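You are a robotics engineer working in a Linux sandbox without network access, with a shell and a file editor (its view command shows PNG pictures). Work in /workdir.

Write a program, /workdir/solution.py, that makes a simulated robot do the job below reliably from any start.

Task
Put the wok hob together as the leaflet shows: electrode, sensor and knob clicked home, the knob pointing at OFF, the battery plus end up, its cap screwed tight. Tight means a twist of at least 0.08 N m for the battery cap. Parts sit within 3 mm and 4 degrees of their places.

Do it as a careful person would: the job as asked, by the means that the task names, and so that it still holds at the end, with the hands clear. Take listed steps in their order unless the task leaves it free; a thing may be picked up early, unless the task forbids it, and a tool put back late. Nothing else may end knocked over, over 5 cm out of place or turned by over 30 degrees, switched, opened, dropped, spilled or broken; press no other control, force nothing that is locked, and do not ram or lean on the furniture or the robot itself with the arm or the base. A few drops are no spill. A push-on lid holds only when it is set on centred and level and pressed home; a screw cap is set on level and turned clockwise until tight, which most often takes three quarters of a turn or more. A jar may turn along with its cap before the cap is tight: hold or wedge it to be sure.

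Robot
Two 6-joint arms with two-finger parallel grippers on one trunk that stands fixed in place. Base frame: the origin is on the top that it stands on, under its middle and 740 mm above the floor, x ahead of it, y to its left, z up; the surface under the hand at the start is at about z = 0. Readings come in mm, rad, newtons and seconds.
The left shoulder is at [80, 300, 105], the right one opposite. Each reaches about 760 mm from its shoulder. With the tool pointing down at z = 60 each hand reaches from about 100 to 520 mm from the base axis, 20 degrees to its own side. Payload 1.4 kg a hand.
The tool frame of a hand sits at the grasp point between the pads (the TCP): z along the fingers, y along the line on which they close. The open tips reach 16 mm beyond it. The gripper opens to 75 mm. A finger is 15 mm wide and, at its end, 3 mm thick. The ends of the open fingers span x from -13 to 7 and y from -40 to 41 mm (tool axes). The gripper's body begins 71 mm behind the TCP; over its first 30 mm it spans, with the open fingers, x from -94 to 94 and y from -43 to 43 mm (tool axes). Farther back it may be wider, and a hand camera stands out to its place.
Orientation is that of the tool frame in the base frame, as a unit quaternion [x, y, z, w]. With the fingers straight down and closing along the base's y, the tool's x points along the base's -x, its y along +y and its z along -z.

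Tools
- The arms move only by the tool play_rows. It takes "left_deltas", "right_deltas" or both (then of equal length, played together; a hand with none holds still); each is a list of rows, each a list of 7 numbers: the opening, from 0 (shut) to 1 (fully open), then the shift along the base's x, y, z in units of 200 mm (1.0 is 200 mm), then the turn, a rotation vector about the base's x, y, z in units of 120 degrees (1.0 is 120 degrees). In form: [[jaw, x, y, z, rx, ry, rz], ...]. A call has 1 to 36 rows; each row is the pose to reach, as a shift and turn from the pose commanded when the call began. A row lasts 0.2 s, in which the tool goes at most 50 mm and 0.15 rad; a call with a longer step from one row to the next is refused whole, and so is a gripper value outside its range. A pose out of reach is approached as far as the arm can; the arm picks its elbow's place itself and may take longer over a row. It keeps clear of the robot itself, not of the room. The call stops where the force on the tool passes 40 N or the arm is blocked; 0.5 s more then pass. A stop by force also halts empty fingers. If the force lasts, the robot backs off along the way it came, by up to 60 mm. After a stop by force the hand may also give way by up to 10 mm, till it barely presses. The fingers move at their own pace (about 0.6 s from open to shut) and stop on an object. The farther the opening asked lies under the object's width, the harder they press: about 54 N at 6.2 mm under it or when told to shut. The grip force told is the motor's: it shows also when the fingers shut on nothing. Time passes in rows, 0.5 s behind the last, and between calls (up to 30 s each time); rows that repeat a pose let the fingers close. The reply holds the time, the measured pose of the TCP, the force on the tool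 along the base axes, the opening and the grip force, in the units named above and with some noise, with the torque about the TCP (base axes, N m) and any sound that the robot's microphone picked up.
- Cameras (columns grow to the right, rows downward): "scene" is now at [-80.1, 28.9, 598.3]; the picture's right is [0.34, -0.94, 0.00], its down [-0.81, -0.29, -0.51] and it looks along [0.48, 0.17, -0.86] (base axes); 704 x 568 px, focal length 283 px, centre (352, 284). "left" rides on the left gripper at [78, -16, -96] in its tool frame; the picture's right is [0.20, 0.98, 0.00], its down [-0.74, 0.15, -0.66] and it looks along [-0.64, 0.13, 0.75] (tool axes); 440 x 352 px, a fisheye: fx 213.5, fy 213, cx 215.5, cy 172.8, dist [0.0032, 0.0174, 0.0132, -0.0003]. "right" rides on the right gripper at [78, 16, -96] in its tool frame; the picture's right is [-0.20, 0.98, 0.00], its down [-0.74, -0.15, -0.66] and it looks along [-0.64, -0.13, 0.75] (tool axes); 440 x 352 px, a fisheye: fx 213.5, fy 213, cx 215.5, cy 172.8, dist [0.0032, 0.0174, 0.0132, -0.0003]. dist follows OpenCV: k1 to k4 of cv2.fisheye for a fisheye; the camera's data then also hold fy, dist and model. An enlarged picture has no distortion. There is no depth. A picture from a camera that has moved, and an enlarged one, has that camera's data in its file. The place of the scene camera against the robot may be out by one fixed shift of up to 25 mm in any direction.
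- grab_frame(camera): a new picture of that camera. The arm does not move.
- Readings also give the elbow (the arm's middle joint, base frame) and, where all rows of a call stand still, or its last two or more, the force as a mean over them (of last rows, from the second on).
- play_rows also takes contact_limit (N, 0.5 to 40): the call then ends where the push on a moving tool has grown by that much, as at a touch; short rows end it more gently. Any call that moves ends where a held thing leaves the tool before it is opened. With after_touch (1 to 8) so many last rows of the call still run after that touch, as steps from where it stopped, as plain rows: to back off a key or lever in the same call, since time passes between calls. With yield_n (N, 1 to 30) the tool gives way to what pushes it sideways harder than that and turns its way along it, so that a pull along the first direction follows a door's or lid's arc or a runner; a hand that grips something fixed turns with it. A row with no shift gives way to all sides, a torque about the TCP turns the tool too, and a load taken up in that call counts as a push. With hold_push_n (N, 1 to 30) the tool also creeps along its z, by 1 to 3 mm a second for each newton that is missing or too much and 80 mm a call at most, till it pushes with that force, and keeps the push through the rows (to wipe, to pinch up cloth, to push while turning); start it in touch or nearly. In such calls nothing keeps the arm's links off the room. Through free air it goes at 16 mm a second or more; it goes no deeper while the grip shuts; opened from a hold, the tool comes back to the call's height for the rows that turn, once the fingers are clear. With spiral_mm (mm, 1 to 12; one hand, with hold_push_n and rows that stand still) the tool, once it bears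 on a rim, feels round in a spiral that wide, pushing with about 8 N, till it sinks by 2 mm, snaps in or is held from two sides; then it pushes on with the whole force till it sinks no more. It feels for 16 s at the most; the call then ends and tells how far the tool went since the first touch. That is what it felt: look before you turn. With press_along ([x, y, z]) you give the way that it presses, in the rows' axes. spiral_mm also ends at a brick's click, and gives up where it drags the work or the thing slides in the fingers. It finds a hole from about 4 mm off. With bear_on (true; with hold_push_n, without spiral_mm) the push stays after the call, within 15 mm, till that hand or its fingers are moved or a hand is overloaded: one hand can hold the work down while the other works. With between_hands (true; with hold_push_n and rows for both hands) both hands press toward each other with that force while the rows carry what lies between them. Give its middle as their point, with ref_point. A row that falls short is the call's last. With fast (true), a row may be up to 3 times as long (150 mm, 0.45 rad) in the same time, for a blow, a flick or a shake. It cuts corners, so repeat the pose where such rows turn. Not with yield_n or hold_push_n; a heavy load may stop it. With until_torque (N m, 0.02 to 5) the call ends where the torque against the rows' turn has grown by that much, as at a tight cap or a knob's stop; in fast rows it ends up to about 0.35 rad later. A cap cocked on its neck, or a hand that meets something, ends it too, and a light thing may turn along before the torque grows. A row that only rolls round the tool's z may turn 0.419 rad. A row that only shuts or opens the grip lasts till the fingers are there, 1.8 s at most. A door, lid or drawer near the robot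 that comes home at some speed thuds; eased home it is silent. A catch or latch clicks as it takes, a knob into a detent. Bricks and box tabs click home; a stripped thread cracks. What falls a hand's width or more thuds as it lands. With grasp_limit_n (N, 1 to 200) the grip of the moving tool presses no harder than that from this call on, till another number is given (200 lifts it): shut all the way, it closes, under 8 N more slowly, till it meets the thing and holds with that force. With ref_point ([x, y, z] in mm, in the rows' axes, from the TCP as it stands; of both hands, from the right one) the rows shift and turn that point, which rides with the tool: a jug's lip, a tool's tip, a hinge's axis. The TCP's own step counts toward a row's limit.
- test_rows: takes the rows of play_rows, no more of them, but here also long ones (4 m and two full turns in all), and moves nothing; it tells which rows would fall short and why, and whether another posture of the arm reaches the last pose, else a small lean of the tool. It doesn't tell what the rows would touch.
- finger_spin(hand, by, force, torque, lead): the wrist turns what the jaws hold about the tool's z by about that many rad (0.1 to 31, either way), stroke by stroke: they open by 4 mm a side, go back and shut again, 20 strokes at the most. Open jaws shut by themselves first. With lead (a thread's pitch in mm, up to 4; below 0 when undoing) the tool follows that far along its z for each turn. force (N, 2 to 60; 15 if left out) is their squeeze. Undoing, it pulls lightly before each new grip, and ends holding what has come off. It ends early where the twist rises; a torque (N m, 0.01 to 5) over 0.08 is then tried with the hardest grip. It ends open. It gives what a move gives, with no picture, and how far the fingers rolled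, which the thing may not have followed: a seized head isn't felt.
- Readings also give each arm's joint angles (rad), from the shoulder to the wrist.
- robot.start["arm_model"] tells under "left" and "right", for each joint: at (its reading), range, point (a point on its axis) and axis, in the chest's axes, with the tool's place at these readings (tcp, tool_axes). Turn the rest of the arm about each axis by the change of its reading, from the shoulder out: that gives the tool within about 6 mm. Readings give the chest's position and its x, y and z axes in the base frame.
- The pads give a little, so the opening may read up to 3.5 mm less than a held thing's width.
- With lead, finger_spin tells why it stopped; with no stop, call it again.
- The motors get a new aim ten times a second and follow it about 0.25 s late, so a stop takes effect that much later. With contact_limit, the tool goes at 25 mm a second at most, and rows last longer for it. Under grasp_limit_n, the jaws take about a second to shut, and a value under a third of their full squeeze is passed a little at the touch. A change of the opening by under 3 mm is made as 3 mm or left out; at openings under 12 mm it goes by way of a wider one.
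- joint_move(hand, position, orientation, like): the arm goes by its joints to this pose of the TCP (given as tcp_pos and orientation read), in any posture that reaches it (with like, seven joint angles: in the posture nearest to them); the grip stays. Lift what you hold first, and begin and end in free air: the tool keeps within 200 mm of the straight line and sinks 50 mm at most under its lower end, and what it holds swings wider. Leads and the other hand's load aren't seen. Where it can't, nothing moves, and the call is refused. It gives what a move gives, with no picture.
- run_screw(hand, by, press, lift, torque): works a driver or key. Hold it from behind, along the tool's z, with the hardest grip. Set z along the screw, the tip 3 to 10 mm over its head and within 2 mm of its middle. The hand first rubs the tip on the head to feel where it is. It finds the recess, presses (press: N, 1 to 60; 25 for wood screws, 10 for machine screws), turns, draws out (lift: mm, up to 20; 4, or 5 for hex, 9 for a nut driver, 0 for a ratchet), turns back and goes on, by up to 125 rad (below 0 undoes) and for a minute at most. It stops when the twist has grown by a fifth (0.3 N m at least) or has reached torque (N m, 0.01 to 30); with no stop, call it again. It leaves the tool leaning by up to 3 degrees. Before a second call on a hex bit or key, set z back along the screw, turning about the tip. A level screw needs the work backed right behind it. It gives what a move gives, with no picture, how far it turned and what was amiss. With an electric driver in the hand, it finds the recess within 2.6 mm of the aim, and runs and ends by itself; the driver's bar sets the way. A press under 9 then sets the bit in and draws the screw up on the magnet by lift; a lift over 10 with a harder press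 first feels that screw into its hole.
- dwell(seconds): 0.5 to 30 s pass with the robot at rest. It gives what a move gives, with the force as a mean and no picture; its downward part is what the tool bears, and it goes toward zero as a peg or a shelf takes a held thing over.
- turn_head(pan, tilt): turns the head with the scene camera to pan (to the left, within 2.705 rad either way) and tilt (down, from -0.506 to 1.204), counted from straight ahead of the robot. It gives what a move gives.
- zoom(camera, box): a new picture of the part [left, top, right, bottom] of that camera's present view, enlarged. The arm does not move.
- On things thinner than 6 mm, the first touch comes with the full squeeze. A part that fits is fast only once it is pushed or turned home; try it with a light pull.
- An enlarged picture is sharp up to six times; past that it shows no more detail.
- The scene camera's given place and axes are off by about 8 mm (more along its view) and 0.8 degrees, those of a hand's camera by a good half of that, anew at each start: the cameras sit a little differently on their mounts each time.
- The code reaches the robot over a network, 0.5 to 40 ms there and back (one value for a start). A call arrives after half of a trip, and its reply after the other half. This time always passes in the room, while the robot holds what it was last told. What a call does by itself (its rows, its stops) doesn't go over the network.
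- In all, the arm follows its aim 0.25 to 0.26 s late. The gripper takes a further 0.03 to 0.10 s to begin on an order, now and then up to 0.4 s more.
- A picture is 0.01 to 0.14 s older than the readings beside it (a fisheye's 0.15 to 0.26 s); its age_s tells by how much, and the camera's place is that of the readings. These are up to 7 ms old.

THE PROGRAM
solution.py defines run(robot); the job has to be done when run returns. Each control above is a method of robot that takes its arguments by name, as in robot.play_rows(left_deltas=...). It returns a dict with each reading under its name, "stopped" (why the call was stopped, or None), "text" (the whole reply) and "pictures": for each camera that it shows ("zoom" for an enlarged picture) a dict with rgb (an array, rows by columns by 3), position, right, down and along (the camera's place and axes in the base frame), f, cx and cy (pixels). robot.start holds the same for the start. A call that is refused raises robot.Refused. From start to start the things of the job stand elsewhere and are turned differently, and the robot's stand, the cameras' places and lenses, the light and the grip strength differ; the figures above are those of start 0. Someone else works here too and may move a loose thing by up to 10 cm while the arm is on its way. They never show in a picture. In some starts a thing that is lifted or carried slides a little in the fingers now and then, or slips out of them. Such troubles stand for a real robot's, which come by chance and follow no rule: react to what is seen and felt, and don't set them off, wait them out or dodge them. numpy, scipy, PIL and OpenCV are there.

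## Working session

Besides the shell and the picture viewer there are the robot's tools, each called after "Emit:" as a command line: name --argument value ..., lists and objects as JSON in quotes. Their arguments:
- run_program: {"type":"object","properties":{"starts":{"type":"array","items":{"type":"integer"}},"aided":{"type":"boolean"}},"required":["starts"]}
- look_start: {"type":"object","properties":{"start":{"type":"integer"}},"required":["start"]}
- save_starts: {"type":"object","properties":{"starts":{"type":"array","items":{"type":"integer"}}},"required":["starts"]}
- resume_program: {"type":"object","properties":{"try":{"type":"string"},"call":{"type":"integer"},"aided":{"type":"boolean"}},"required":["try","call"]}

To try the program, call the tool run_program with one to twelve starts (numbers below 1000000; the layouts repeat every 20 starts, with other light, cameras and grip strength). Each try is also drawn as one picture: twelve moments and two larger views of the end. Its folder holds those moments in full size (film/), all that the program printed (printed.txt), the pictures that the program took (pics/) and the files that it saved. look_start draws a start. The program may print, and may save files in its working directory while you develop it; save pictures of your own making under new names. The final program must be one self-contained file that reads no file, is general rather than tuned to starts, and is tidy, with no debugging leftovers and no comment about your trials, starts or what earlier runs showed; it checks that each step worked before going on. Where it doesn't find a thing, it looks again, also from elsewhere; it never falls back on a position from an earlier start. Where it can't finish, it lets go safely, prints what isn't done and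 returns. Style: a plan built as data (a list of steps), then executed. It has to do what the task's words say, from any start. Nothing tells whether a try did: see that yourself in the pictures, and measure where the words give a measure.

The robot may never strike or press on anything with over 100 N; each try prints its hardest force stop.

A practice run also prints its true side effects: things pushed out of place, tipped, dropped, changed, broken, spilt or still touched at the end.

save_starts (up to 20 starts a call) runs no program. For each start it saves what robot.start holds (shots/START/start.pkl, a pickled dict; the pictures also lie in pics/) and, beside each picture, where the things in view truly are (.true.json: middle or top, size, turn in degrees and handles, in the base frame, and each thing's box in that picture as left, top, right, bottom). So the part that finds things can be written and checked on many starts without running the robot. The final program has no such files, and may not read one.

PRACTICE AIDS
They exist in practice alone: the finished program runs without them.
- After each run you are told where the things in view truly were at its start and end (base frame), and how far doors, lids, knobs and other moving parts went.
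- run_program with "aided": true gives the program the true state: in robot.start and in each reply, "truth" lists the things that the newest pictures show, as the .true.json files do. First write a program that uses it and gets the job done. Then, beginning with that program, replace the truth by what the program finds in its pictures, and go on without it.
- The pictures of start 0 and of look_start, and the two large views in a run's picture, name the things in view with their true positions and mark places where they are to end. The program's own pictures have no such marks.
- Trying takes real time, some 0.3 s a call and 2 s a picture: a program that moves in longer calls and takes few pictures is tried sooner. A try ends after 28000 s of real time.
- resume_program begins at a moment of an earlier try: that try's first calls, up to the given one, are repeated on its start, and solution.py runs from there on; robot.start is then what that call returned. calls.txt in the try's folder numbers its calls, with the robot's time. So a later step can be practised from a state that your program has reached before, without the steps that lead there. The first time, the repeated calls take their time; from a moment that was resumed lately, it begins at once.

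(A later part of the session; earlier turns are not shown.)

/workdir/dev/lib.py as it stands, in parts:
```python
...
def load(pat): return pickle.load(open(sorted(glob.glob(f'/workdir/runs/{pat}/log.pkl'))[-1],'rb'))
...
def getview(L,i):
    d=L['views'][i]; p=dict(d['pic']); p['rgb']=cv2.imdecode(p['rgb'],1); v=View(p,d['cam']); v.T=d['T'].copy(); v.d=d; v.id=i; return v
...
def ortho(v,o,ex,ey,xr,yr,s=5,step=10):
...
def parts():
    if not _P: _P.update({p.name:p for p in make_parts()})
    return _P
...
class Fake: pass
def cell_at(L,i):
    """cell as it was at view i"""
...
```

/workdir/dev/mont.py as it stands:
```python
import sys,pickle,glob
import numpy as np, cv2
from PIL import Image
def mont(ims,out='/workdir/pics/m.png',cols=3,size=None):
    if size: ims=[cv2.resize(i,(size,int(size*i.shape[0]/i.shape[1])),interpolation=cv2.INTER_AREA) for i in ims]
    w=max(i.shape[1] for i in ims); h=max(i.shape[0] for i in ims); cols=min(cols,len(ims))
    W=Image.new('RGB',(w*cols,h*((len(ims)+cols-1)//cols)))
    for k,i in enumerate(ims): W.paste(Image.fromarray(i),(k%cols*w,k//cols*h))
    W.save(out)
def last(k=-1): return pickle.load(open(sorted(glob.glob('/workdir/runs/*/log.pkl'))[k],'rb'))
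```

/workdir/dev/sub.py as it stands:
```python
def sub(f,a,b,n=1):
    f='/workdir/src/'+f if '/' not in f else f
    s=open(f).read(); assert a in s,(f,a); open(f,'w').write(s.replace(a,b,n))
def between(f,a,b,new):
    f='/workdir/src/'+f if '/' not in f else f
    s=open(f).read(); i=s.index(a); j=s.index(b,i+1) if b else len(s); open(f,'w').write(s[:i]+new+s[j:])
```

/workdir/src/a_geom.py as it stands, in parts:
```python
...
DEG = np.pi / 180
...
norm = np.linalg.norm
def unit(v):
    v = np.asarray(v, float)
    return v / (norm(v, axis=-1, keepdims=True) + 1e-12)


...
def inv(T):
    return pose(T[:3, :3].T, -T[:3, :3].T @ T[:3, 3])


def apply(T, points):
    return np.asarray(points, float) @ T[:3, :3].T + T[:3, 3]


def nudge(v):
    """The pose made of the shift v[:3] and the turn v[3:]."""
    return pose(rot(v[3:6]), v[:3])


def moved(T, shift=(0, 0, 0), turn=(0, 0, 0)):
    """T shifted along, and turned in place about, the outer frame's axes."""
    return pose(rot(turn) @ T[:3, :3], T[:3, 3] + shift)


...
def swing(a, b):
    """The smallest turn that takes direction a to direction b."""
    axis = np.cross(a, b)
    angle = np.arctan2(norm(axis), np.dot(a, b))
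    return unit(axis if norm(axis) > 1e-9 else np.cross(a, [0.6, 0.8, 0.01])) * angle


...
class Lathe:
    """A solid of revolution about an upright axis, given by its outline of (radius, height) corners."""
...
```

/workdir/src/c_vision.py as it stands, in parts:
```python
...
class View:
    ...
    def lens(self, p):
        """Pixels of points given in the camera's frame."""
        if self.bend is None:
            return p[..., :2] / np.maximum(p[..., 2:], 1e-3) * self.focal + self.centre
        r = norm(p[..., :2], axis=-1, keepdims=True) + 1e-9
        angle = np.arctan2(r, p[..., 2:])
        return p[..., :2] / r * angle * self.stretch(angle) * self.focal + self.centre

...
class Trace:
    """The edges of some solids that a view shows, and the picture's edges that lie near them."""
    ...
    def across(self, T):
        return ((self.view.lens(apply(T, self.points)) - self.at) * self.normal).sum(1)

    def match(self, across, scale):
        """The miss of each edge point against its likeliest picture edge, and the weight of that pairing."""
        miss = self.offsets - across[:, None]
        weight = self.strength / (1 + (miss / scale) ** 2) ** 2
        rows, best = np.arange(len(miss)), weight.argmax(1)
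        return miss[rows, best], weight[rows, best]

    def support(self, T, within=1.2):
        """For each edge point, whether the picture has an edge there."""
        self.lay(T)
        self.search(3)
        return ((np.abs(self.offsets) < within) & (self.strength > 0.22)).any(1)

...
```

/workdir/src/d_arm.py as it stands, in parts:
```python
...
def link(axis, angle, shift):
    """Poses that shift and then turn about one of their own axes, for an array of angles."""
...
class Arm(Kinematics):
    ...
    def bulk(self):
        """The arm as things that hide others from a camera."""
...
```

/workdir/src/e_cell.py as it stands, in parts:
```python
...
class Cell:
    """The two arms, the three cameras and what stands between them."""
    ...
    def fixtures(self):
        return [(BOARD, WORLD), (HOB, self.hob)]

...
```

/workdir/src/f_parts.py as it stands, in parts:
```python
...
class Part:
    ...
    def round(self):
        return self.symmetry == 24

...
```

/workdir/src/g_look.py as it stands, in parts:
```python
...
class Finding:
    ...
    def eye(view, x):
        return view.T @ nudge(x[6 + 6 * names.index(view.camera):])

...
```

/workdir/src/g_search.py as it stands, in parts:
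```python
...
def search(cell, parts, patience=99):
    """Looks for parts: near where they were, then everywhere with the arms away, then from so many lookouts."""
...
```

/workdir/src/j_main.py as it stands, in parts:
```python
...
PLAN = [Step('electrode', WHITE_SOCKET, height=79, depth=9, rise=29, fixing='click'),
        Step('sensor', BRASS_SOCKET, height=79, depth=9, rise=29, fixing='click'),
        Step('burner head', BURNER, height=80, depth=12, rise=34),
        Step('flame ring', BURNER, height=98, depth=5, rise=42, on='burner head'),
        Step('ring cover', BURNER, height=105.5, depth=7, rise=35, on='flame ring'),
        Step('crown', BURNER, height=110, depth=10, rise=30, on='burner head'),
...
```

```bash
cd /workdir; grep -h "   >" runs/017_*/notes.txt | sed -E 's/^\[[^]]*\] +> //' | sed -E 's/[0-9]+(\.[0-9]+)?/N/g' | sort | uniq -c | sort -rn | cut -c1-420 | head -30; grep -h "short by" runs/017_*/notes.txt | cut -c1-330 | head -8; cat dev/off.py dev/partfit.py; sed -n 1,60p dev/hobfit.py
```

```text
    468 play_rows None ['stops so far: N']
     23 play_rows None ['heard: snap']
      4 play_rows None ['left hand out of reach, approached as far as the arm can: row N (row N: the arm would meet the other arm; short by N mm and N rad)']
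      3 play_rows None ["left hand out of reach, approached as far as the arm can: row N (row N: the arm would meet the robot's body; short by N mm and N rad)"]
      1 play_rows stopped in row N (right hand): the arm was blocked (hand on something outside); the commanded pose is now the measured one ['stops so far: N', 'stopped in row N (right hand): the arm was blocked (hand on something outside); the commanded pose is now the measured one']
      1 play_rows stopped in row N (left hand): the held thing left the tool; the commanded pose is now the measured one ['heard: thud', 'stopped in row N (left hand): the held thing left the tool; the commanded pose is now the measured one']
      1 play_rows None ['heard: thud']
      1 play_rows None ['heard: snap', 'stops so far: N']
[772s c548 v189]    > play_rows None ["left hand out of reach, approached as far as the arm can: row 2 (row 2: the arm would meet the robot's body; short by 10.0 mm and 0.0 rad)"]
[772s c549 v189]    > play_rows None ["left hand out of reach, approached as far as the arm can: row 1 (row 1: the arm would meet the robot's body; short by 5.0 mm and 0.0 rad)"]
[773s c550 v189]    > play_rows None ["left hand out of reach, approached as far as the arm can: row 1 (row 1: the arm would meet the robot's body; short by 6.0 mm and 0.0 rad)"]
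[886s c609 v221]    > play_rows None ['left hand out of reach, approached as far as the arm can: row 1 (row 1: the arm would meet the other arm; short by 4.0 mm and 0.0 rad)']
[887s c610 v221]    > play_rows None ['left hand out of reach, approached as far as the arm can: row 1 (row 1: the arm would meet the other arm; short by 6.0 mm and 0.0 rad)']
[887s c611 v221]    > play_rows None ['left hand out of reach, approached as far as the arm can: row 1 (row 1: the arm would meet the other arm; short by 6.0 mm and 0.0 rad)']
[888s c612 v221]    > play_rows None ['left hand out of reach, approached as far as the arm can: row 1 (row 1: the arm would meet the other arm; short by 6.0 mm and 0.0 rad)']
from lib import *
import json,lib
NAMES=lib._NAMES
class Fake: pass
R=pickle.load(open('cols.pkl','rb'))
def cell(k,parts):
    r=Fake(); r.start=pickle.load(open(f'/workdir/shots/{k}/start.pkl','rb')); c=Cell(r)
    tr={t['name']:t for f in glob.glob(f'/workdir/shots/{k}/pics/*.true.json') for t in json.load(open(f))['things']}
    if k in R: tr={**load(f'011_start{k}')['truth'],**tr}
    tr.setdefault('battery cap',dict(centre=[160,400,13],yaw=0,tilt=0)); tr.setdefault('hob battery',dict(centre=[170,-370,25],yaw=0,tilt=0))
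    W=np.array([372,tr['flame ring']['centre'][1]+338,0.])
    for a in c.arms.values(): a.stand=pose(p=-W)
    c.parts={p.name:p for p in parts}
    for n,m in NAMES.items():
        t=tr[n]; p=c.parts[m]; p.seated=False; yaw=t["yaw"]+((90*np.random.randint(4) if k not in (13,18) or m!='electrode' else -90) if t['tilt']>60 and t['foot_top_z'][0]<8 else 90 if m=='knob' else 0)
        p.T=p.tidy(pose(rot(Z*yaw*DEG)@rot(Y*t['tilt']*DEG),np.array(t['centre'])-W)@pose(p=-p.middle)); p.t=t
        if k in R and t['tilt']>3 and R[k]['res'][m][0]>.5: p.T=p.tidy(R[k]['res'][m][1])
        if t['tilt']==90: p.T[2,3]=(12 if t['foot_top_z'][0]>8 else 0)+p.radius
    return c
SEATS={'electrode':((*WHITE_SOCKET,79),29,.5),'sensor':((*BRASS_SOCKET,79),29,.5),'burner head':((*BURNER,80),32,0),'flame ring':((*BURNER,98),40,0),'ring cover':((*BURNER,105.5),35,0),'crown':((*BURNER,110),30,0),'crown cover':((*BURNER,125),27,0),'collar':((*SPINDLE,72),42,0),'battery':((*WELL,44),55,0),'knob':((*SPINDLE,81),33,.5),'battery cap':((*WELL,72),40,0,2),'wok stand':((*BURNER,72),85,0)}
if __name__=='__main__':
    import sys
    parts=make_parts()
    out=[]
    def note(*a): out.append(a)
    lib.note=note
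    for k in map(int,sys.argv[1:]):
        c=cell(k,parts); txt=f'start {k}:'
        for n,(s,*d) in SEATS.items():
            t=time.time(); out.clear(); p=c.parts[n]
            try: plan_carry(c,p,pose(p=s),*d)
            except Trouble as x: txt+=f'\n   !! {x} {p.centre} {p.T[:3,2]}'
            sq=[(o[1][0],o[2],round(float(o[3]),2)) for o in out if o[0]=='squeeze']; txt+=f' SQ{sq}' if sq else ''
            if out and out[-1][0]!='squeeze' and (sq or len(out[-1][3])>2): o=out[-1]; txt+=f" {n[:6]} {o[2]:.0f}"+('' if len(o[3])==1 and o[2]<9 else str(o[3]).replace("'",'').replace(' ',''))+(' %.0fs'%(time.time()-t) if time.time()-t>15 else '')+';'
            p.T=pose(p=s)
        print(txt,flush=True)
from lib import *
from hobfit import shapefit
import sys
Ls={'006':load('006*'),'007':load('007*')}
def truth(L):
    tr={t['name']:t for t in L['start']['truth']}
    for c in L['calls']:
        for t in c['r'].get('truth') or []: tr[t['name']]=t
    return tr
def G(g): return type('G',(),g)
def electrode(g):
    g=G(g); return [Lathe([(0,0),(g.sr-g.c,0),(g.sr,g.c),(g.sr,g.sl),(g.r,g.sl),(g.r,g.z1),(g.r2,g.z2),(g.pr,g.z2),(g.pr,g.h-1),(.5,g.h),(0,g.h)],'white')]
def sensor(g):
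    g=G(g); return [Lathe([(0,0),(g.sr-g.c,0),(g.sr,g.c),(g.sr,g.sl),(g.r,g.sl),(g.r,g.z1),(g.pr,g.z1),(g.pr,g.z2),(g.tr,g.h),(0,g.h)],'white')]
def battery(g):
    g=G(g); return [Lathe([(0,0),(g.r,0),(g.r,g.z0),(g.r,g.z1),(g.r,g.z2),(g.nr,g.z2),(g.nr,g.h),(0,g.h)],'white')]
def head(g):
    g=G(g); return [Lathe([(0,0),(g.sr-1.2,0),(g.sr,1.2),(g.sr,g.z0),(g.r,g.z0),(g.r,g.z1),(g.r2,g.z1),(g.r2,g.z2-g.c2),(g.r2-g.c3,g.z2),(g.to,g.z2),(g.to,g.h-g.c4),(g.to-g.c4,g.h),(g.ti+g.c5,g.h),(g.ti,g.h-g.c5),(g.ti,g.zf),(0,g.zf)],'white')]
def ring(g):
    g=G(g); return [Lathe([(g.ri,0),(g.r,0),(g.r,g.h-g.c),(g.r-g.c,g.h),(g.ri+g.c2,g.h),(g.ri,g.h-g.c2)],'white')]
def cover(g):
    g=G(g); return [Lathe([(g.ri,0),(g.sr-1,0),(g.sr,1),(g.sr,g.z0),(g.r,g.z0),(g.r,g.z1),(g.r2,g.h),(g.ri+g.c,g.h),(g.ri,g.h-g.c)],'white')]
def crown(g):
    g=G(g); return [Lathe([(0,0),(g.sr-g.c,0),(g.sr,g.c),(g.sr,g.z0),(g.r,g.z0),(g.r,g.h-g.c2),(g.r-g.c2,g.h),(g.ri+g.c3,g.h),(g.ri,g.h-g.c3),(g.ri,g.zf),(0,g.zf)],'white')]
def lid(g):
    g=G(g); return [Lathe([(0,0),(g.sr-1,0),(g.sr,1),(g.sr,g.z0),(g.r,g.z0),(g.r,g.z1),(0,g.h)],'white')]
def collar(g):
    g=G(g); return [Lathe([(g.ri,0),(g.r,0),(g.r,g.z1),(g.r2,g.h),(g.ri+g.c,g.h),(g.ri,g.h-g.c)],'white')]
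def knob(g):
    g=G(g); return [Lathe([(0,0),(g.r,0),(g.r,g.z1),(g.r2,g.z2),(0,g.z2)],'white'),box((-g.l,g.l),(-g.w,g.w),(g.z2,g.h),'')]
def cap(g):
    g=G(g); return [Lathe([(0,0),(g.r,0),(g.r,g.z1),(g.r2,g.h),(0,g.h)],'white')]
P={'spark electrode':(electrode,dict(sr=3.2,c=1,sl=9,r=6,z1=25,r2=3.5,z2=29,pr=1,h=35)),
'flame sensor':(sensor,dict(sr=4.2,c=1,sl=9,r=6.5,z1=22,pr=3,z2=31,tr=1,h=37)),
'hob battery':(battery,dict(r=7,z0=36,z1=47,z2=49,nr=2.7,h=50.5)),
'burner head':(head,dict(sr=15,z0=14,r=48,z1=19,r2=34.5,z2=24,c2=2,c3=2,to=16,h=40,c4=.8,ti=10.5,c5=.8,zf=24)),
'flame ring':(ring,dict(ri=35.5,r=48,h=14,c=1,c2=1)),
'ring cover':(cover,dict(ri=30,sr=34.5,z0=7,r=50,z1=13.6,r2=49.3,h=14.3,c=.7)),
'inner flame crown':(crown,dict(sr=10,c=1,z0=10,r=19,h=22,c2=1,ri=12,c3=1,zf=14)),
'inner flame cover':(lid,dict(sr=11.5,z0=6,r=21,z1=13.5,h=16)),
'knob collar':(collar,dict(ri=4.5,r=23,z1=7,r2=21,h=9,c=1)),
'hob knob':(knob,dict(r=19,z1=14,r2=17,z2=16,l=17,w=5,h=27)),
'battery cap':(cap,dict(r=15,z1=23.5,r2=13.5,h=25))}
if __name__=='__main__':
  ims=[]
  for n in sys.argv[1:]:
    n=[k for k in P if n in k][0]; make,g=P[n]; V=[]
    for L in Ls.values():
        tr=truth(L); W=np.array([372,tr['flame ring']['centre'][1]+338,0.]); t=tr[n]
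        vs=[getview(L,i) for i,v in enumerate(L['views']) if v['tag']==n]
        if not vs: continue
        best=None
        for yaw in (np.arange(4)*90 if t['tilt']>20 or 'hob knob'==n else [0]):
            R=rot(Z*(t['yaw']+yaw)*DEG)@rot(Y*t['tilt']*DEG); T=pose(R,np.array(t['centre'])-W)@pose(p=-Z*g['h']/2)
            f=fit_edges([Sight(v,make(g),lambda x,v=v:inv(v.T)@T@nudge(x)) for v in vs],[3,3,3,.3 if t['tilt']>20 else .01,.3 if t['tilt']>20 else .01,.1],reaches=(25,15,8,5))
            if best is None or f.share>best[0]: best=f.share,T@nudge(f.x),yaw
        print(n,t["size"],t["foot_top_z"],round(best[0],2),best[2],best[1][:3,3],np.array(t["centre"])-W)
        for v in vs:
            v.T=v.T0=inv(best[1])@v.T; v.sig=[1,1,1,.005,.005,.005]; V.append(v)
    g=shapefit(V,make,g,list(g),iters=(3,3,2,2,2) if n in ('burner head','ring cover') else (14,10,8,6,4,3,3))
    for v in V:
        im=overlay(v,[(make(g),np.eye(4))],up=2 if v.camera!='scene' else 3); im=(255*(im/255)**.65).astype(np.uint8)
        if v.camera=='scene':
            c=(v.pixels(Z*g['h']/2)*3).astype(int); r=int(max(150,3*1.2*make(g)[0].reach*v.focal[0]/norm(v.T[:3,3]))); im=im[max(0,c[1]-r):c[1]+r,max(0,c[0]-r):c[0]+r]
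        ims.append(cv2.resize(im,(440,440),interpolation=cv2.INTER_AREA))
  mont(ims)
from lib import *
G=dict(hx=138,zb=26,px=35,py=0,pr=83.5,pr2=80,pz1=74,pz2=78,br=23,bi=15.4,bz=92,bf=78,ex=-8.8,ey=43.8,er=7.5,ei=3.6,ez=88,sx=-8.8,sy=-43.8,sr=7.7,si=4.5,sz=88,kx=-100,ky=-75,kr=4,kz=94,nx=-100,ny=75,nr=10.6,ni=8,nz=83,wx=155,wy=400,wz=12)
def hob(g):
    g=type('G',(),g)
    tube=lambda i,o,z0,z1,at:Lathe([(i,z0),(o,z0),(o,z1),(i,z1)],'m',at)
    return [box((-g.hx,g.hx),(-125,125),(g.zb,72),'case'),
      Lathe([(0,72),(g.pr,72),(g.pr,g.pz1),(g.pr2,g.pz2),(0,g.pz2)],'m',(g.px,g.py)),
      tube(g.bi,g.br,g.pz2,g.bz,(g.px,g.py)),tube(g.ei,g.er,g.pz2,g.ez,(g.ex,g.ey)),tube(g.si,g.sr,g.pz2,g.sz,(g.sx,g.sy)),
      tube(0,g.kr,72,g.kz,(g.kx,g.ky)),tube(g.ni,g.nr,72,g.nz,(g.nx,g.ny)),box((-g.wx,g.wx),(-g.wy,g.wy),(g.wz-12,g.wz),'wood')]
def locate(v,S,reach=9*DEG):
    best=None; T0=v.T
    for roll in (0,-3,3):
        T1=T0@nudge([0,0,0,0,0,roll*DEG]); tr=Trace(v,S,inv(T1))
        if len(tr.at)<30: return None
        m=tr.at.mean(0)
        for s in tr.slides(reach*v.focal[0],1):
            v.T=T1; T2=moved(T1,turn=swing(v.rays(m+s),v.rays(m)))
            f=fit_edges([Sight(v,S,lambda x:inv(T2@nudge(x)))],[15]*3+[3*DEG]*3,reaches=(16,8,4,3))
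            if best is None or f.share>best[0].share: best=f,T2@nudge(f.x)
    v.T=best[1]; return best[0]
def shapefit(views,make,g,keys,sig=2.,iters=(6,4,3,3),post=None):
    for reach in iters:
        S=make(g); A=np.eye(len(keys))/sig**2; b=np.zeros(len(keys)); 
        Sd=[make({**g,k:g[k]+1e-3}) for k in keys]; back=[]
        for v in views:
            C=inv(v.T); eye=v.T[:3,3]; rec=[]
            def pts(S,first):
                it=iter(rec); out=[]
                for s in S:
                    st=4*max(norm(s.centre-eye),60)/v.focal[0]
                    def cnt(l):
                        if first: rec.append(int(min(l/st,40+l/st/4,220)+.5)); return rec[-1]
                        return next(it)
                    out.append(s.edges(eye,cnt))
                return [np.vstack(a) for a in zip(*out)]
            P,Al=pts(S,True); p=apply(C,P)
            k=v.shows(v.lens(p))&(p[:,2]>15)&(cast([(S,C)]+getattr(v,'block',[]),np.zeros(3),unit(p))[0]>norm(p,axis=1)-.4)
            t=Trace.__new__(Trace); t.view=v; t.points=P[k]; t.along=Al[k]; t.lay(C); t.search(reach)
            Jp=np.stack([t.across(inv(v.T@nudge(s))) for s in 1e-5*np.eye(6)],1)/1e-5
            Jg=np.stack([((v.lens(apply(C,pts(s,False)[0][k]))-t.at)*t.normal).sum(1)/1e-3 for s in Sd],1)
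            m,w=t.match(np.zeros(len(t.at)),max(.8,reach*.3))
            d=inv(getattr(v,'T0',v.T))@v.T; d=np.r_[d[:3,3],rotvec(d[:3,:3])]; W=np.diag(np.array(getattr(v,'sig',[10]*3+[.05]*3))**-2.)
            App=Jp.T@(Jp*w[:,None])+W; Apg=Jp.T@(Jg*w[:,None]); bp=Jp.T@(w*m)-W@d; Ai=np.linalg.inv(App)
            A+=Jg.T@(Jg*w[:,None])-Apg.T@Ai@Apg; b+=Jg.T@(w*m)-Apg.T@Ai@bp; back.append((v,Ai,Apg,bp))
        dg=np.linalg.solve(A,b)
        for v,Ai,Apg,bp in back: v.T=v.T@nudge(Ai@(bp-Apg@dg))
        g={**g,**{k:g[k]+d for k,d in zip(keys,dg)}}
    sd=np.sqrt(np.diag(np.linalg.inv(A)))
    print(', '.join(f'{k}={g[k]:.2f}({s:.2f})' for k,s in zip(keys,sd)))
    return g
if __name__=='__main__':
    S=hob(G); V=[]
    for run,y0 in (('004_start2',80),('004_start10',30)):
        L=load(run)
        for p in L['pics']:
            if p['tag']=='fish': continue
            v=View(p,p['cam']); v.told=v.T=pose(p=(-372,-y0,0))@v.T; v.run=run; v.state=p['state']; v.y0=y0
            t=time.time(); f=locate(v,S)
            if f: v.fit=f; V.append(v)
    good=[v for v in V if v.fit.share>.35]
```

```bash
cd /workdir/dev; cat > lv.py <<'E'
from lib import *
import sys
name=sys.argv[1]
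for run in sys.argv[2:]:
    L=load(run); out=[]
    for i,v in enumerate(L['views']):
        if 'fit' in v and v['fit'][0]==name:
            T=v['fit'][1]; e=unit(apply(inv(T),v['fitT'][:3,3]))
            out.append(f"{i}{v['cam'][0]}:{v['tag']},{v['share']:.2f},el{np.degrees(np.arcsin(e[2])):.0f}")
    print(run,' '.join(out))
E
python lv.py 'crown cover' 017_start2 017_start4 017_start7 017_start15 017_start0
```

```text
017_start2 163l:pre,0.73,el24 164s:pre,0.73,el59 165l:pre,0.68,el19 166s:pre,0.68,el59 167l:held,0.56,el14 168s:held,0.56,el58 169l:held,0.59,el14 170s:held,0.59,el42 171l:held,0.55,el14 172s:held,0.55,el44 173l:held,0.63,el14 174s:held,0.63,el43 175l:held,0.55,el14 176s:held,0.55,el44 177l:put,0.68,el29 178s:put,0.68,el44
017_start4 163l:pre,0.86,el51 164s:pre,0.86,el58 165l:held,0.86,el42 166s:held,0.86,el56 167l:held,0.65,el42 168s:held,0.65,el41 169l:held,0.83,el42 170s:held,0.83,el42 171l:put,0.65,el51 172s:put,0.65,el43
017_start7 136l:pre,0.59,el26 137s:pre,0.59,el54 138l:pre,0.54,el21 139s:pre,0.54,el55 140l:put,0.63,el26 141s:put,0.63,el54 190l:pre,0.59,el25 191s:pre,0.59,el54 192l:pre,0.49,el21 193s:pre,0.49,el55 216l:pre,0.62,el26 217s:pre,0.62,el54 218l:pre,0.52,el21 219s:pre,0.52,el55 220l:held,0.51,el13 221s:held,0.51,el54 222l:put,0.19,el27 223s:put,0.19,el56 254r:pre,0.90,el70 255s:pre,0.90,el54 256r:pre,0.92,el68 257s:pre,0.92,el54 258r:held,0.81,el66 259s:held,0.81,el53 260r:held,0.88,el66 261s:held,0.88,el55 262r:put,0.95,el70 263s:put,0.95,el56 267r:pre,0.82,el37 268s:pre,0.82,el56 269r:held,0.71,el27 270s:held,0.71,el55 271r:held,0.76,el27 272s:held,0.76,el43 273r:held,0.71,el28 274s:held,0.71,el44 275r:held,0.73,el27 276s:held,0.73,el42 277r:held,0.66,el27 278s:held,0.66,el44 279r:put,0.57,el40 280s:put,0.57,el44
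017_start15 219l:pre,0.84,el31 220s:pre,0.84,el57 221l:put,0.89,el39 222s:put,0.89,el57 227l:pre,0.86,el33 228s:pre,0.86,el57 229l:held,0.58,el14 230s:held,0.58,el57 231l:held,0.50,el11 232s:held,0.50,el39 233l:put,0.08,el41 234s:put,0.08,el54 242l:pre,0.87,el46 243s:pre,0.87,el62 244l:held,0.64,el27 245s:held,0.64,el60 246l:held,0.64,el27 247s:held,0.64,el41 248l:held,0.54,el27 249s:held,0.54,el42 250l:held,0.62,el27 251s:held,0.62,el43 252l:put,0.68,el39 253s:put,0.68,el43
017_start0 170l:pre,0.82,el46 171s:pre,0.82,el59 172l:held,0.87,el35 173s:held,0.87,el58 174l:put,0.09,el43 175s:put,0.09,el49 183l:pre,0.90,el45 184s:pre,0.90,el56 185l:held,0.90,el35 186s:held,0.90,el54 187l:held,0.89,el35 188s:held,0.89,el42 189l:held,0.85,el35 190s:held,0.85,el43 191l:put,0.48,el46 192s:put,0.48,el45
```

```bash
cd /workdir/dev; cat > side.py <<'E'
# side.py part run:id ... : the picture rectified onto the plane through the part's axis, with the model's outline
from lib import *
import sys
ims=[]; Ls={}
for a in sys.argv[1:]:
    run,i=a.split(':'); L=Ls.setdefault(run,None) or load(run); Ls[run]=L
    v=getview(L,int(i)); v.T=v.d['fitT']; n,T=v.d['fit']; p=parts()[n]
    up=T[:3,2]; ex=unit(np.cross(apply(T,p.middle)-v.T[:3,3],up))
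    r=int(p.reach+6); s=220/r; m=int(p.height/2)
    im=ortho(v,T[:3,3],ex,up,(-r,r),(m-r,m+r),s,5)
    t=Trace(v,p.solids,inv(v.T)@T,[],spacing=5); P=apply(T,t.points); e=v.T[:3,3]; nn=np.cross(ex,up)
    P=e+(P-e)*(((T[:3,3]-e)@nn)/((P-e)@nn))[:,None]-T[:3,3]
    for x,y in zip(P@ex,P@up): cv2.circle(im,(int((x+r)*s),int((m+r-y)*s)),1,(255,0,255),-1)
    ims.append(cv2.resize(im,(440,440)))
mont(ims,cols=3)
E
python side.py 017_start2:171 017_start2:167 017_start15:231 017_start2:177 017_start2:163 017_start15:244
```

```text
(no output)
```

View /workdir/pics/m.png

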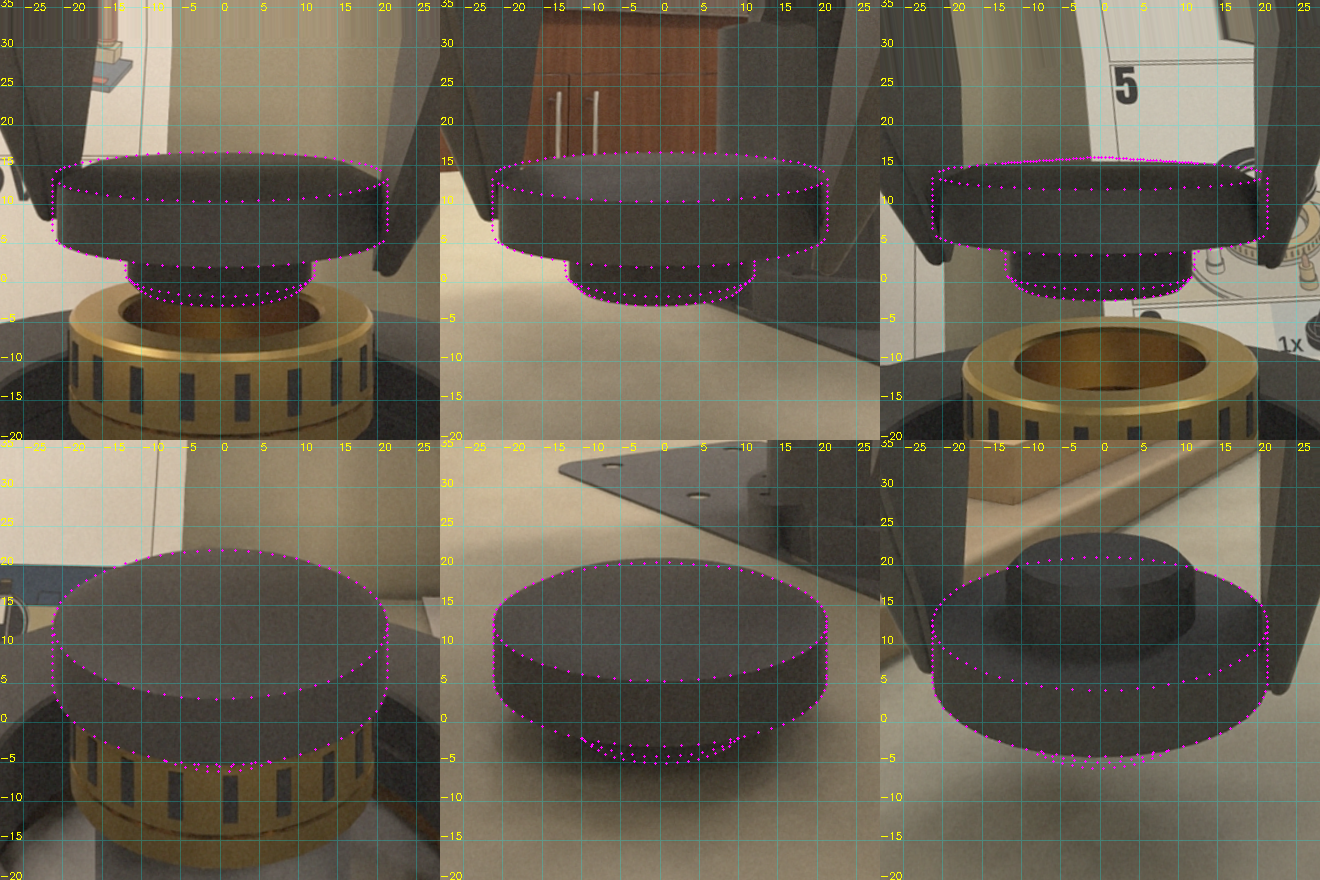

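```bash
cd /workdir/dev; cat > refit.py <<'E'
from lib import *
import sys,lib
RUNS=['017_start%d'%k for k in (0,2,4,7,10,11,12,13)]
def G(g): return type('G',(),g)
def lid(g): return [[(0,0),(g.sr-g.c,0),(g.sr,g.c),(g.sr,g.z0),(g.r,g.z0),(g.r,g.z1),(g.r2,g.z2),(0,16)]]
def head(g): return [[(0,0),(g.sr-g.c,0),(g.sr,g.c),(g.sr,g.z0),(g.r,g.z0),(g.r,g.z1),(g.r2,g.z1),(g.r2,g.z2),(g.r3,g.z3),(0,g.z3)],[(g.ti,g.z3),(g.to,g.z3),(g.to,g.h-g.c4),(g.to-g.c4,g.h),(g.ti+g.c5,g.h),(g.ti,g.h-g.c5)]]
def cap(g): return [[(11.2,0),(g.r,0),(g.r,g.z1),(g.r2,g.h),(0,g.h),(0,22),(11.2,22)]]
def crown(g): return [[(0,0),(g.sr-g.c,0),(g.sr,g.c),(g.sr,g.z0),(g.r,g.z0),(g.r,g.h-g.c2),(g.r-g.c2,g.h),(g.ri+g.c3,g.h),(g.ri,g.h-g.c3),(g.ri,g.zf),(0,g.zf)]]
def ring(g): return [[(g.ri,0),(g.r,0),(g.r,g.h-g.c),(g.r-g.c,g.h),(g.ri+g.c2,g.h),(g.ri,g.h-g.c2)]]
def cover(g): return [[(g.ri,0),(g.sr-.9,0),(g.sr,.9),(g.sr,g.z0),(g.r,g.z0),(g.r,g.z1),(g.r2,g.h),(g.ri+g.c,g.h),(g.ri,g.h-g.c)]]
def electrode(g): return [[(0,0),(g.sr-g.c,0),(g.sr,g.c),(g.sr,g.sl),(g.r,g.sl),(g.r,g.z1),(g.r2,g.z2),(0,g.z2)],[(0,g.z2),(g.pr,g.z2),(g.pr,g.h-.7),(.5,g.h),(0,g.h)]]
def sensor(g): return [[(0,0),(g.sr-g.c,0),(g.sr,g.c),(g.sr,g.sl),(g.r,g.sl),(g.r,g.z1),(0,g.z1)],[(0,g.z1),(g.pr,g.z1),(g.pr,g.z2),(g.tr,g.h),(0,g.h)]]
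def knob(g): return [[(0,0),(g.r,0),(g.r,g.z1),(g.r2,g.z2),(0,g.z2)]]
P={'crown cover':(lid,dict(sr=11.7,c=1.2,z0=7,r=21,z1=13.5,r2=12,z2=15.3)),
'burner head':(head,dict(sr=15,c=1.5,z0=14,r=48,z1=19,r2=34.3,z2=21.2,r3=32.2,z3=23.5,ti=10.4,to=16,h=40,c4=.6,c5=.6)),
'battery cap':(cap,dict(r=15,z1=23.7,r2=14.1,h=24.8)),
'crown':(crown,dict(sr=10,c=1.5,z0=10,r=19,h=22,c2=.6,ri=12.4,c3=.6,zf=13.7)),
'flame ring':(ring,dict(ri=35,r=48,h=14,c=.6,c2=.6)),
'collar':(ring,dict(ri=4.4,r=23.7,h=8.9,c=.6,c2=.6)),
'ring cover':(cover,dict(ri=30,sr=34.4,z0=6.6,r=50,z1=13.8,r2=49.4,h=14.4,c=.6)),
'electrode':(electrode,dict(sr=3.5,c=1,sl=9,r=6.2,z1=25,r2=4,z2=29,pr=1.2,h=35)),
'sensor':(sensor,dict(sr=4.5,c=1,sl=9,r=6.5,z1=22,pr=3,z2=31,tr=1,h=37)),
'knob':(knob,dict(r=19,z1=11.45,r2=15.85,z2=14.6))}
if not os.path.exists('obs.pkl'):
    O=[]
    for run in RUNS:
        L=load(run); V=L['views']
        for i,d in enumerate(V[:-1]):
            if 'fit' in d and d['cam']!='scene' and 'fit' in V[i+1] and d['share']>.44:
                c=cell_at(L,i) if 0 else None
                O.append((run,i,d['fit'][0],d['tag']))
    pickle.dump(O,open('obs.pkl','wb'))
O=pickle.load(open('obs.pkl','rb'))
def gather(name,most=40):
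    out=[]; mine=[o for o in O if o[2]==name]; mine=[mine[int(k)] for k in np.unique(np.linspace(0,len(mine)-1,most).astype(int))]
    for run in RUNS:
        L=load(run); r=Fake(); r.start=L['start']; c=Cell(r)
        for _,i,_,tag in [o for o in mine if o[0]==run]:
            d=L['views'][i]; c.link.reading=[x['r'] for x in L['calls'][:d['call']] if 'left_tcp_pos' in x['r']][-1]
            for h,a in c.arms.items():
                a.trim=np.eye(4); a.errors,a.stand=d['arms'][h]['errors'],d['arms'][h]['stand']; a.trim=d['arms'][h]['tool']@inv(a.tool)
            rob=[t for a in c.arms.values() for t in a.bulk()]; vs=[]
            for k in (i,i+1):
                v=getview(L,k); C=inv(v.d['fitT'])
                v.block=[(s,inv(v.T)@Q) for s,Q in rob]+[(s,C@Q) for s,Q in c.fixtures()]+[(c.parts[n].solids,C@T) for n,T in d['parts'].items() if T is not None and n!=name]
                v.T=v.d['fitT']; vs.append(v)
            T=d['fit'][1]; st=[s for s in PLAN if s.part==name][0]; z=None
            if T[2,2]>.99 and tag!='held':
                z=st.height if norm(T[:2,3]-st.place)<3 and abs(T[2,3]-st.height)<2.5 else 0 if abs(T[2,3])<2 else 12 if abs(T[2,3]-12)<2 else None
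            out.append(dict(v=vs,T=T,z=z,tag=tag,id=(run,i)))
    return out
def refit(name,obs,g,make,iters=(.9,.7,.5,.4,.3,.3)):
    keys=list(g); g0=dict(g); extra=parts()[name].solids[1:] if name=='knob' else []
    for reach in iters:
        outl=[np.array(o,float) for o in make(G(g))]; S=[Lathe(o,'x') for o in outl]+extra
        a=np.vstack(outl); b=np.vstack([np.roll(o,-1,0) for o in outl]); D=[]
        for k in keys:
            o2=[np.array(o,float) for o in make(G({**g,k:g[k]+1e-3}))]; D.append((np.vstack(o2)-a,np.vstack([np.roll(o,-1,0) for o in o2])-b))
        A=np.eye(len(keys))/.25; B=-np.array([g[k]-g0[k] for k in keys])/.25; back=[]; sh=[]
        for o in obs:
            T=o['T']; n=len(keys); H=np.zeros((18+n,18+n)); r=np.zeros(18+n)
            sig=np.r_[3,3,3,.1,.1,.01,[.3]*3,[.001]*3,[.15]*3,[.0005]*3]
            if o['z'] is not None:
                sig[2:5]=.15,.003,.003; r[2]=(o['z']-T[2,3])/sig[2]**2; r[3:5]=swing(T[:3,2],Z)[:2]/sig[3]**2
            H[:18,:18]=np.diag(sig**-2.); ok=[]
            for j,v in enumerate(o['v']):
                C=inv(v.T); t=Trace(v,S,C@T,v.block)
                if not len(t.at): continue
                ok+=list(t.support(C@T)[t.outline]); px=max(3,reach*v.focal[0]/norm(T[:3,3]-v.T[:3,3])); t.search(px)
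                J=np.zeros((len(t.at),18+n))
                for q,s in enumerate(1e-5*np.eye(6)):
                    J[:,q]=t.across(C@moved(T,s[:3],s[3:]))/1e-5; J[:,6+6*j+q]=t.across(inv(v.T@nudge(s))@T)/1e-5
                rz=np.stack([norm(t.points[:,:2],axis=1),t.points[:,2]],1)[:,None]
                s=np.clip(((rz-a)*(b-a)).sum(2)/(((b-a)**2).sum(1)+1e-9),0,1); dist=norm(rz-a-s[...,None]*(b-a),axis=2); w=dist.argmin(1); s=s[np.arange(len(w)),w][:,None]; on=(dist.min(1)<1e-3)[:,None]
                for q,(da,db) in enumerate(D):
                    d=(da[w]*(1-s)+db[w]*s)*on; Pq=t.points+unit(t.points*[1,1,0])*d[:,:1]+Z*d[:,1:]
                    J[:,18+q]=((v.lens(apply(C@T,Pq))-t.at)*t.normal).sum(1)/1e-3
                m,wt=t.match(np.zeros(len(t.at)),max(.8,px*.35)); H+=J.T@(J*wt[:,None]); r+=J.T@(wt*m)
            sh.append(np.mean(ok)); Hi=np.linalg.inv(H[:18,:18]); A+=H[18:,18:]-H[18:,:18]@Hi@H[:18,18:]; B+=r[18:]-H[18:,:18]@Hi@r[:18]; back.append((o,Hi,H[:18,18:],r[:18]))
        dg=np.linalg.solve(A,B)*1.4
        for o,Hi,Hg,r in back:
            x=Hi@(1.4*r-Hg@dg); o['T']=moved(o['T'],x[:3],x[3:6])
        g={k:g[k]+d for k,d in zip(keys,dg)}
        for k in g:
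            if k[0]=='c': g[k]=max(g[k],.05)
        print(f'  {np.mean(sh):.2f}/{np.min(sh):.2f}',end='')
    print('\n',name,len(obs),', '.join(f'{k}={g[k]:.2f}' for k in keys),flush=True)
    return g
if __name__=='__main__':
    for name in sys.argv[1:]:
        refit(name,gather(name),P[name][1],P[name][0],(1.5,1.2,.9,.9,.7,.7,.5,.4,.3,.3))
E
python refit.py 'crown cover' && (python refit.py 'burner head' 'battery cap' knob electrode > o1 & python refit.py crown 'flame ring' collar 'ring cover' sensor > o2; wait; cat o1 o2)
```

```text
  0.59/0.25  0.66/0.19  0.74/0.31  0.75/0.31  0.75/0.29  0.75/0.26  0.77/0.22  0.77/0.23  0.78/0.24  0.78/0.23
 crown cover 40 sr=11.93, c=1.40, z0=6.96, r=20.99, z1=13.99, r2=16.70, z2=16.11
  0.62/0.50  0.70/0.56  0.73/0.49  0.74/0.51  0.74/0.51  0.73/0.50  0.73/0.51  0.73/0.50  0.73/0.50  0.73/0.50
 burner head 40 sr=15.00, c=1.50, z0=13.47, r=47.94, z1=18.51, r2=34.20, z2=20.54, r3=32.04, z3=22.71, ti=10.36, to=15.99, h=39.96, c4=0.05, c5=0.05
  0.85/0.77  0.73/0.18  0.76/0.14  0.76/0.16  0.76/0.16  0.77/0.17  0.79/0.27  0.78/0.26  0.78/0.28  0.78/0.29
 battery cap 40 r=15.09, z1=23.41, r2=14.10, h=24.51
  0.87/0.71  0.71/0.29  0.76/0.28  0.75/0.31  0.76/0.31  0.75/0.29  0.75/0.31  0.74/0.25  0.74/0.27  0.74/0.25
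 knob 40 r=19.05, z1=11.10, r2=15.96, z2=14.62
  0.83/0.62  0.84/0.56  0.85/0.54  0.85/0.51  0.85/0.52  0.85/0.51  0.85/0.49  0.85/0.49  0.85/0.47  0.84/0.47
 electrode 40 sr=3.51, c=1.02, sl=8.99, r=6.20, z1=25.00, r2=4.01, z2=29.04, pr=1.21, h=35.06
  0.88/0.77  0.86/0.21  0.87/0.11  0.86/0.18  0.87/0.19  0.86/0.17  0.86/0.17  0.86/0.16  0.86/0.15  0.86/0.15
 crown 40 sr=9.99, c=1.44, z0=9.97, r=19.02, h=22.03, c2=0.63, ri=12.45, c3=0.62, zf=13.67
  0.87/0.76  0.90/0.73  0.91/0.71  0.90/0.61  0.90/0.60  0.90/0.60  0.90/0.59  0.90/0.58  0.90/0.59  0.90/0.60
 flame ring 40 ri=35.06, r=48.17, h=13.48, c=0.61, c2=0.57
  0.81/0.66  0.80/0.31  0.87/0.34  0.85/0.52  0.86/0.48  0.86/0.44  0.87/0.44  0.87/0.42  0.87/0.45  0.87/0.46
 collar 28 ri=4.55, r=23.96, h=8.44, c=0.60, c2=0.59
  0.89/0.77  0.88/0.63  0.88/0.72  0.88/0.69  0.88/0.72  0.87/0.67  0.87/0.65  0.77/0.62  0.80/0.63  0.81/0.64
 ring cover 40 ri=29.95, sr=34.40, z0=6.76, r=50.02, z1=13.63, r2=50.03, h=13.61, c=0.05
  0.90/0.76  0.88/0.27  0.88/0.45  0.88/0.34  0.88/0.38  0.88/0.34  0.88/0.33  0.88/0.32  0.87/0.36  0.87/0.39
 sensor 40 sr=4.49, c=1.01, sl=9.00, r=6.50, z1=22.06, pr=2.99, z2=31.36, tr=1.00, h=37.04
```

```bash
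cd /workdir/dev; sed -i 's/dg=np.linalg.solve(A,B)\*1.4/dg=np.linalg.solve(A,B)/; s/Hi@(1.4\*r-Hg@dg)/Hi@(r-Hg@dg)/; s/if o\[.z.\] is not None:/if 0:/; s/dict(sr=11.7,c=1.2,z0=7,r=21,z1=13.5,r2=12,z2=15.3)/dict(sr=11.9,c=1.4,z0=7,r=21,z1=14,r2=17,z2=16)/' refit.py
python - <<'E'
from sub import *
sub('./refit.py',"    return g\n","""    for tag in ('pre','put'):
        for z in sorted({o['z'] for o in obs if o['z'] is not None}):
            s=[o for o in obs if o['z']==z and o['tag']==tag]
            if s: print('   ',tag,z,'dz',np.array([o['T'][2,3]-z for o in s]).round(1),'tilt',np.array([np.arccos(min(1,o['T'][2,2]))/DEG for o in s]).round(1))
    return g
""")
sub('./refit.py',"(1.5,1.2,.9,.9,.7,.7,.5,.4,.3,.3)","(2,1.5,1.2,.9,.9,.7,.7,.5,.5,.4,.4,.3,.3)")
sub('./refit.py',"        print(f'  {np.mean(sh)","        if reach in(2,.3): print(f'  {np.mean(sh)")
E
(python refit.py 'crown cover' 'burner head' 'battery cap'  > o1 & python refit.py knob 'flame ring' collar 'ring cover' > o2; wait; cat o1 o2); python lv.py 'burner head' 017_start11 017_start2;  python lv.py 'battery cap' 017_start2 017_start4
```

```text
  0.76/0.23  0.82/0.31  0.82/0.33
 crown cover 40 sr=11.96, c=1.47, z0=7.01, r=20.99, z1=14.03, r2=17.01, z2=16.04
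    pre 0 dz [-0.  -0.1 -0.5 -0.1 -0.6  0.2  0.1 -0.2  0.1] tilt [0.2 0.2 0.4 0.2 0.3 0.1 0.3 0.4 0.1]
    pre 12 dz [-0.2  0.2 -0.   0.2 -0.1] tilt [0.2 0.1 0.1 0.1 0.1]
    put 12 dz [0.1] tilt [0.3]
    put 125 dz [ 1.4 -0.1 -0.  -0.2  0.4  0.7] tilt [1.6 0.  0.1 0.2 0.1 1.5]
  0.62/0.50  0.74/0.58  0.73/0.59
 burner head 40 sr=15.00, c=1.50, z0=13.97, r=47.94, z1=19.01, r2=34.20, z2=21.04, r3=32.03, z3=23.20, ti=10.35, to=16.00, h=40.47, c4=0.05, c5=0.05
    pre 12 dz [-0.2 -0.5 -1.4 -0.4 -0.2 -0.2 -0.1] tilt [0.2 0.2 0.1 0.2 0.2 0.2 0.2]
    put 80 dz [-0.9 -0.9 -1.6 -1.  -0.9 -0.5 -1.4] tilt [0.3 0.3 0.3 0.3 0.2 0.2 0.5]
  0.85/0.77  0.85/0.73  0.85/0.71
 battery cap 40 r=15.04, z1=23.38, r2=14.09, h=24.52
    pre 0 dz [0.6 0.5 0.2] tilt [3.  3.4 0.4]
    pre 12 dz [0.8] tilt [1.]
    pre 72.4 dz [1.9] tilt [3.1]
    put 12 dz [0.3] tilt [0.2]
    put 72.4 dz [2.1 1.9 2.2 0.7] tilt [3.7 3.  3.5 3.5]
  0.87/0.71  0.81/0.60  0.81/0.59
 knob 40 r=19.05, z1=11.10, r2=15.95, z2=14.62
    pre 0 dz [0.  1.  0.3 0.1 0.6] tilt [0.5 0.5 0.4 0.4 0.5]
    pre 12 dz [-0.1] tilt [0.8]
    put 0 dz [0.7] tilt [0.5]
    put 81.5 dz [1.  0.6 1.1 0.1 0.7] tilt [1.  0.8 0.8 0.9 0.6]
  0.87/0.76  0.92/0.83  0.92/0.83
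 flame ring 40 ri=35.02, r=48.13, h=13.48, c=0.62, c2=0.61
    pre 12 dz [0.5 0.4 0.5 0.5 0.5 0.5 0.3] tilt [0.1 0.1 0.1 0.  0.  0.1 0.2]
    put 98 dz [0.3 0.5 0.3 0.1 0.4 0.7 0.4] tilt [0.1 0.1 0.  0.1 0.2 0.1 0.1]
  0.81/0.66  0.91/0.69  0.91/0.71
 collar 28 ri=4.55, r=23.93, h=8.45, c=0.61, c2=0.59
    pre 12 dz [-0.1  0.3 -0.1  0.4] tilt [0.1 0.3 0.1 0.1]
    put 72 dz [0.2 0.2 0.  0.1 0.4] tilt [0.5 0.6 0.3 0.2 0.4]
  0.89/0.77  0.89/0.72  0.89/0.72
 ring cover 40 ri=30.06, sr=34.40, z0=6.31, r=49.99, z1=13.41, r2=49.69, h=13.93, c=0.48
    pre 12 dz [0.6 0.5 0.9 0.6 0.5 0.9 0.6] tilt [0.3 0.3 0.3 0.2 0.1 0.3 0.1]
    put 105.5 dz [0.4 0.3 0.4 0.2 0.2 0.9 0.4] tilt [0.3 0.3 0.3 0.4 0.4 0.4 0.3]
017_start11 117l:pre,0.69,el48 118s:pre,0.69,el48 119l:held,0.64,el41 120s:held,0.64,el46 121l:held,0.59,el40 122s:held,0.59,el43 123l:held,0.58,el40 124s:held,0.58,el43 125l:held,0.56,el40 126s:held,0.56,el43 127l:put,0.49,el49 128s:put,0.49,el44
017_start2 103r:pre,0.64,el45 104s:pre,0.64,el46 105r:held,0.66,el36 106s:held,0.66,el44 107r:held,0.63,el36 108s:held,0.63,el45 109r:held,0.60,el36 110s:held,0.60,el46 111r:put,0.65,el46 112s:put,0.65,el47
017_start2 229l:pre,0.77,el60 230s:pre,0.77,el53 231l:held,0.79,el47 232s:held,0.79,el51 233l:held,0.83,el47 234s:held,0.83,el51 235l:held,0.82,el47 236s:held,0.82,el54 237l:held,0.82,el47 238s:held,0.82,el54 239l:held,0.84,el46 240s:held,0.84,el54 241l:held,0.83,el47 242s:held,0.83,el54 243l:held,0.83,el46 244s:held,0.83,el54 245l:held,0.82,el46 246s:held,0.82,el54 247l:held,0.83,el46 248s:held,0.83,el55 249l:put,0.28,el57 250s:put,0.28,el53 258l:pre,0.75,el76 259s:pre,0.75,el63 260l:held,0.86,el70 261s:held,0.86,el62 262l:held,0.80,el70 263s:held,0.80,el52 264l:put,0.85,el73 265s:put,0.85,el53 269l:pre,0.75,el56 270s:pre,0.75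,el53 271l:held,0.72,el50 272s:held,0.72,el52 273l:held,0.74,el47 274s:held,0.74,el55 275l:held,0.79,el50 276s:held,0.79,el53 277l:held,0.79,el50 278s:held,0.79,el54 279l:held,0.78,el50 280s:held,0.78,el54 281l:held,0.77,el55 282s:held,0.77,el56 283l:put,0.83,el64 284s:put,0.83,el54
017_start4 232l:pre,0.79,el61 233s:pre,0.79,el52 234l:held,0.77,el52 235s:held,0.77,el51 236l:held,0.82,el48 237s:held,0.82,el49 238l:held,0.72,el52 239s:held,0.72,el53 240l:held,0.80,el52 241s:held,0.80,el51 242l:held,0.78,el60 243s:held,0.78,el51 244l:put,0.83,el64 245s:put,0.83,el51
```

```bash
cd /workdir/dev; python lv.py knob 017_start2 017_start4; python side.py 017_start11:125 017_start2:105 017_start11:127 017_start2:233 017_start4:244 017_start4:232
```

```text
017_start2 212l:pre,0.91,el50 213s:pre,0.91,el58 214l:held,0.90,el41 215s:held,0.90,el57 216l:held,0.85,el41 217s:held,0.85,el55 218l:held,0.87,el41 219s:held,0.87,el56 220l:held,0.81,el41 221s:held,0.81,el55 222l:held,0.86,el41 223s:held,0.86,el56 224l:put,0.87,el51 225s:put,0.87,el57
017_start4 208l:pre,0.88,el79 209s:pre,0.88,el58 210l:held,0.85,el76 211s:held,0.85,el56 212l:held,0.77,el76 213s:held,0.77,el68 214l:put,0.87,el79 215s:put,0.87,el69 219l:pre,0.84,el51 220s:pre,0.84,el69 221l:held,0.78,el42 222s:held,0.78,el68 223l:held,0.85,el42 224s:held,0.85,el54 225l:held,0.86,el42 226s:held,0.86,el55 227l:put,0.90,el51 228s:put,0.90,el56
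```

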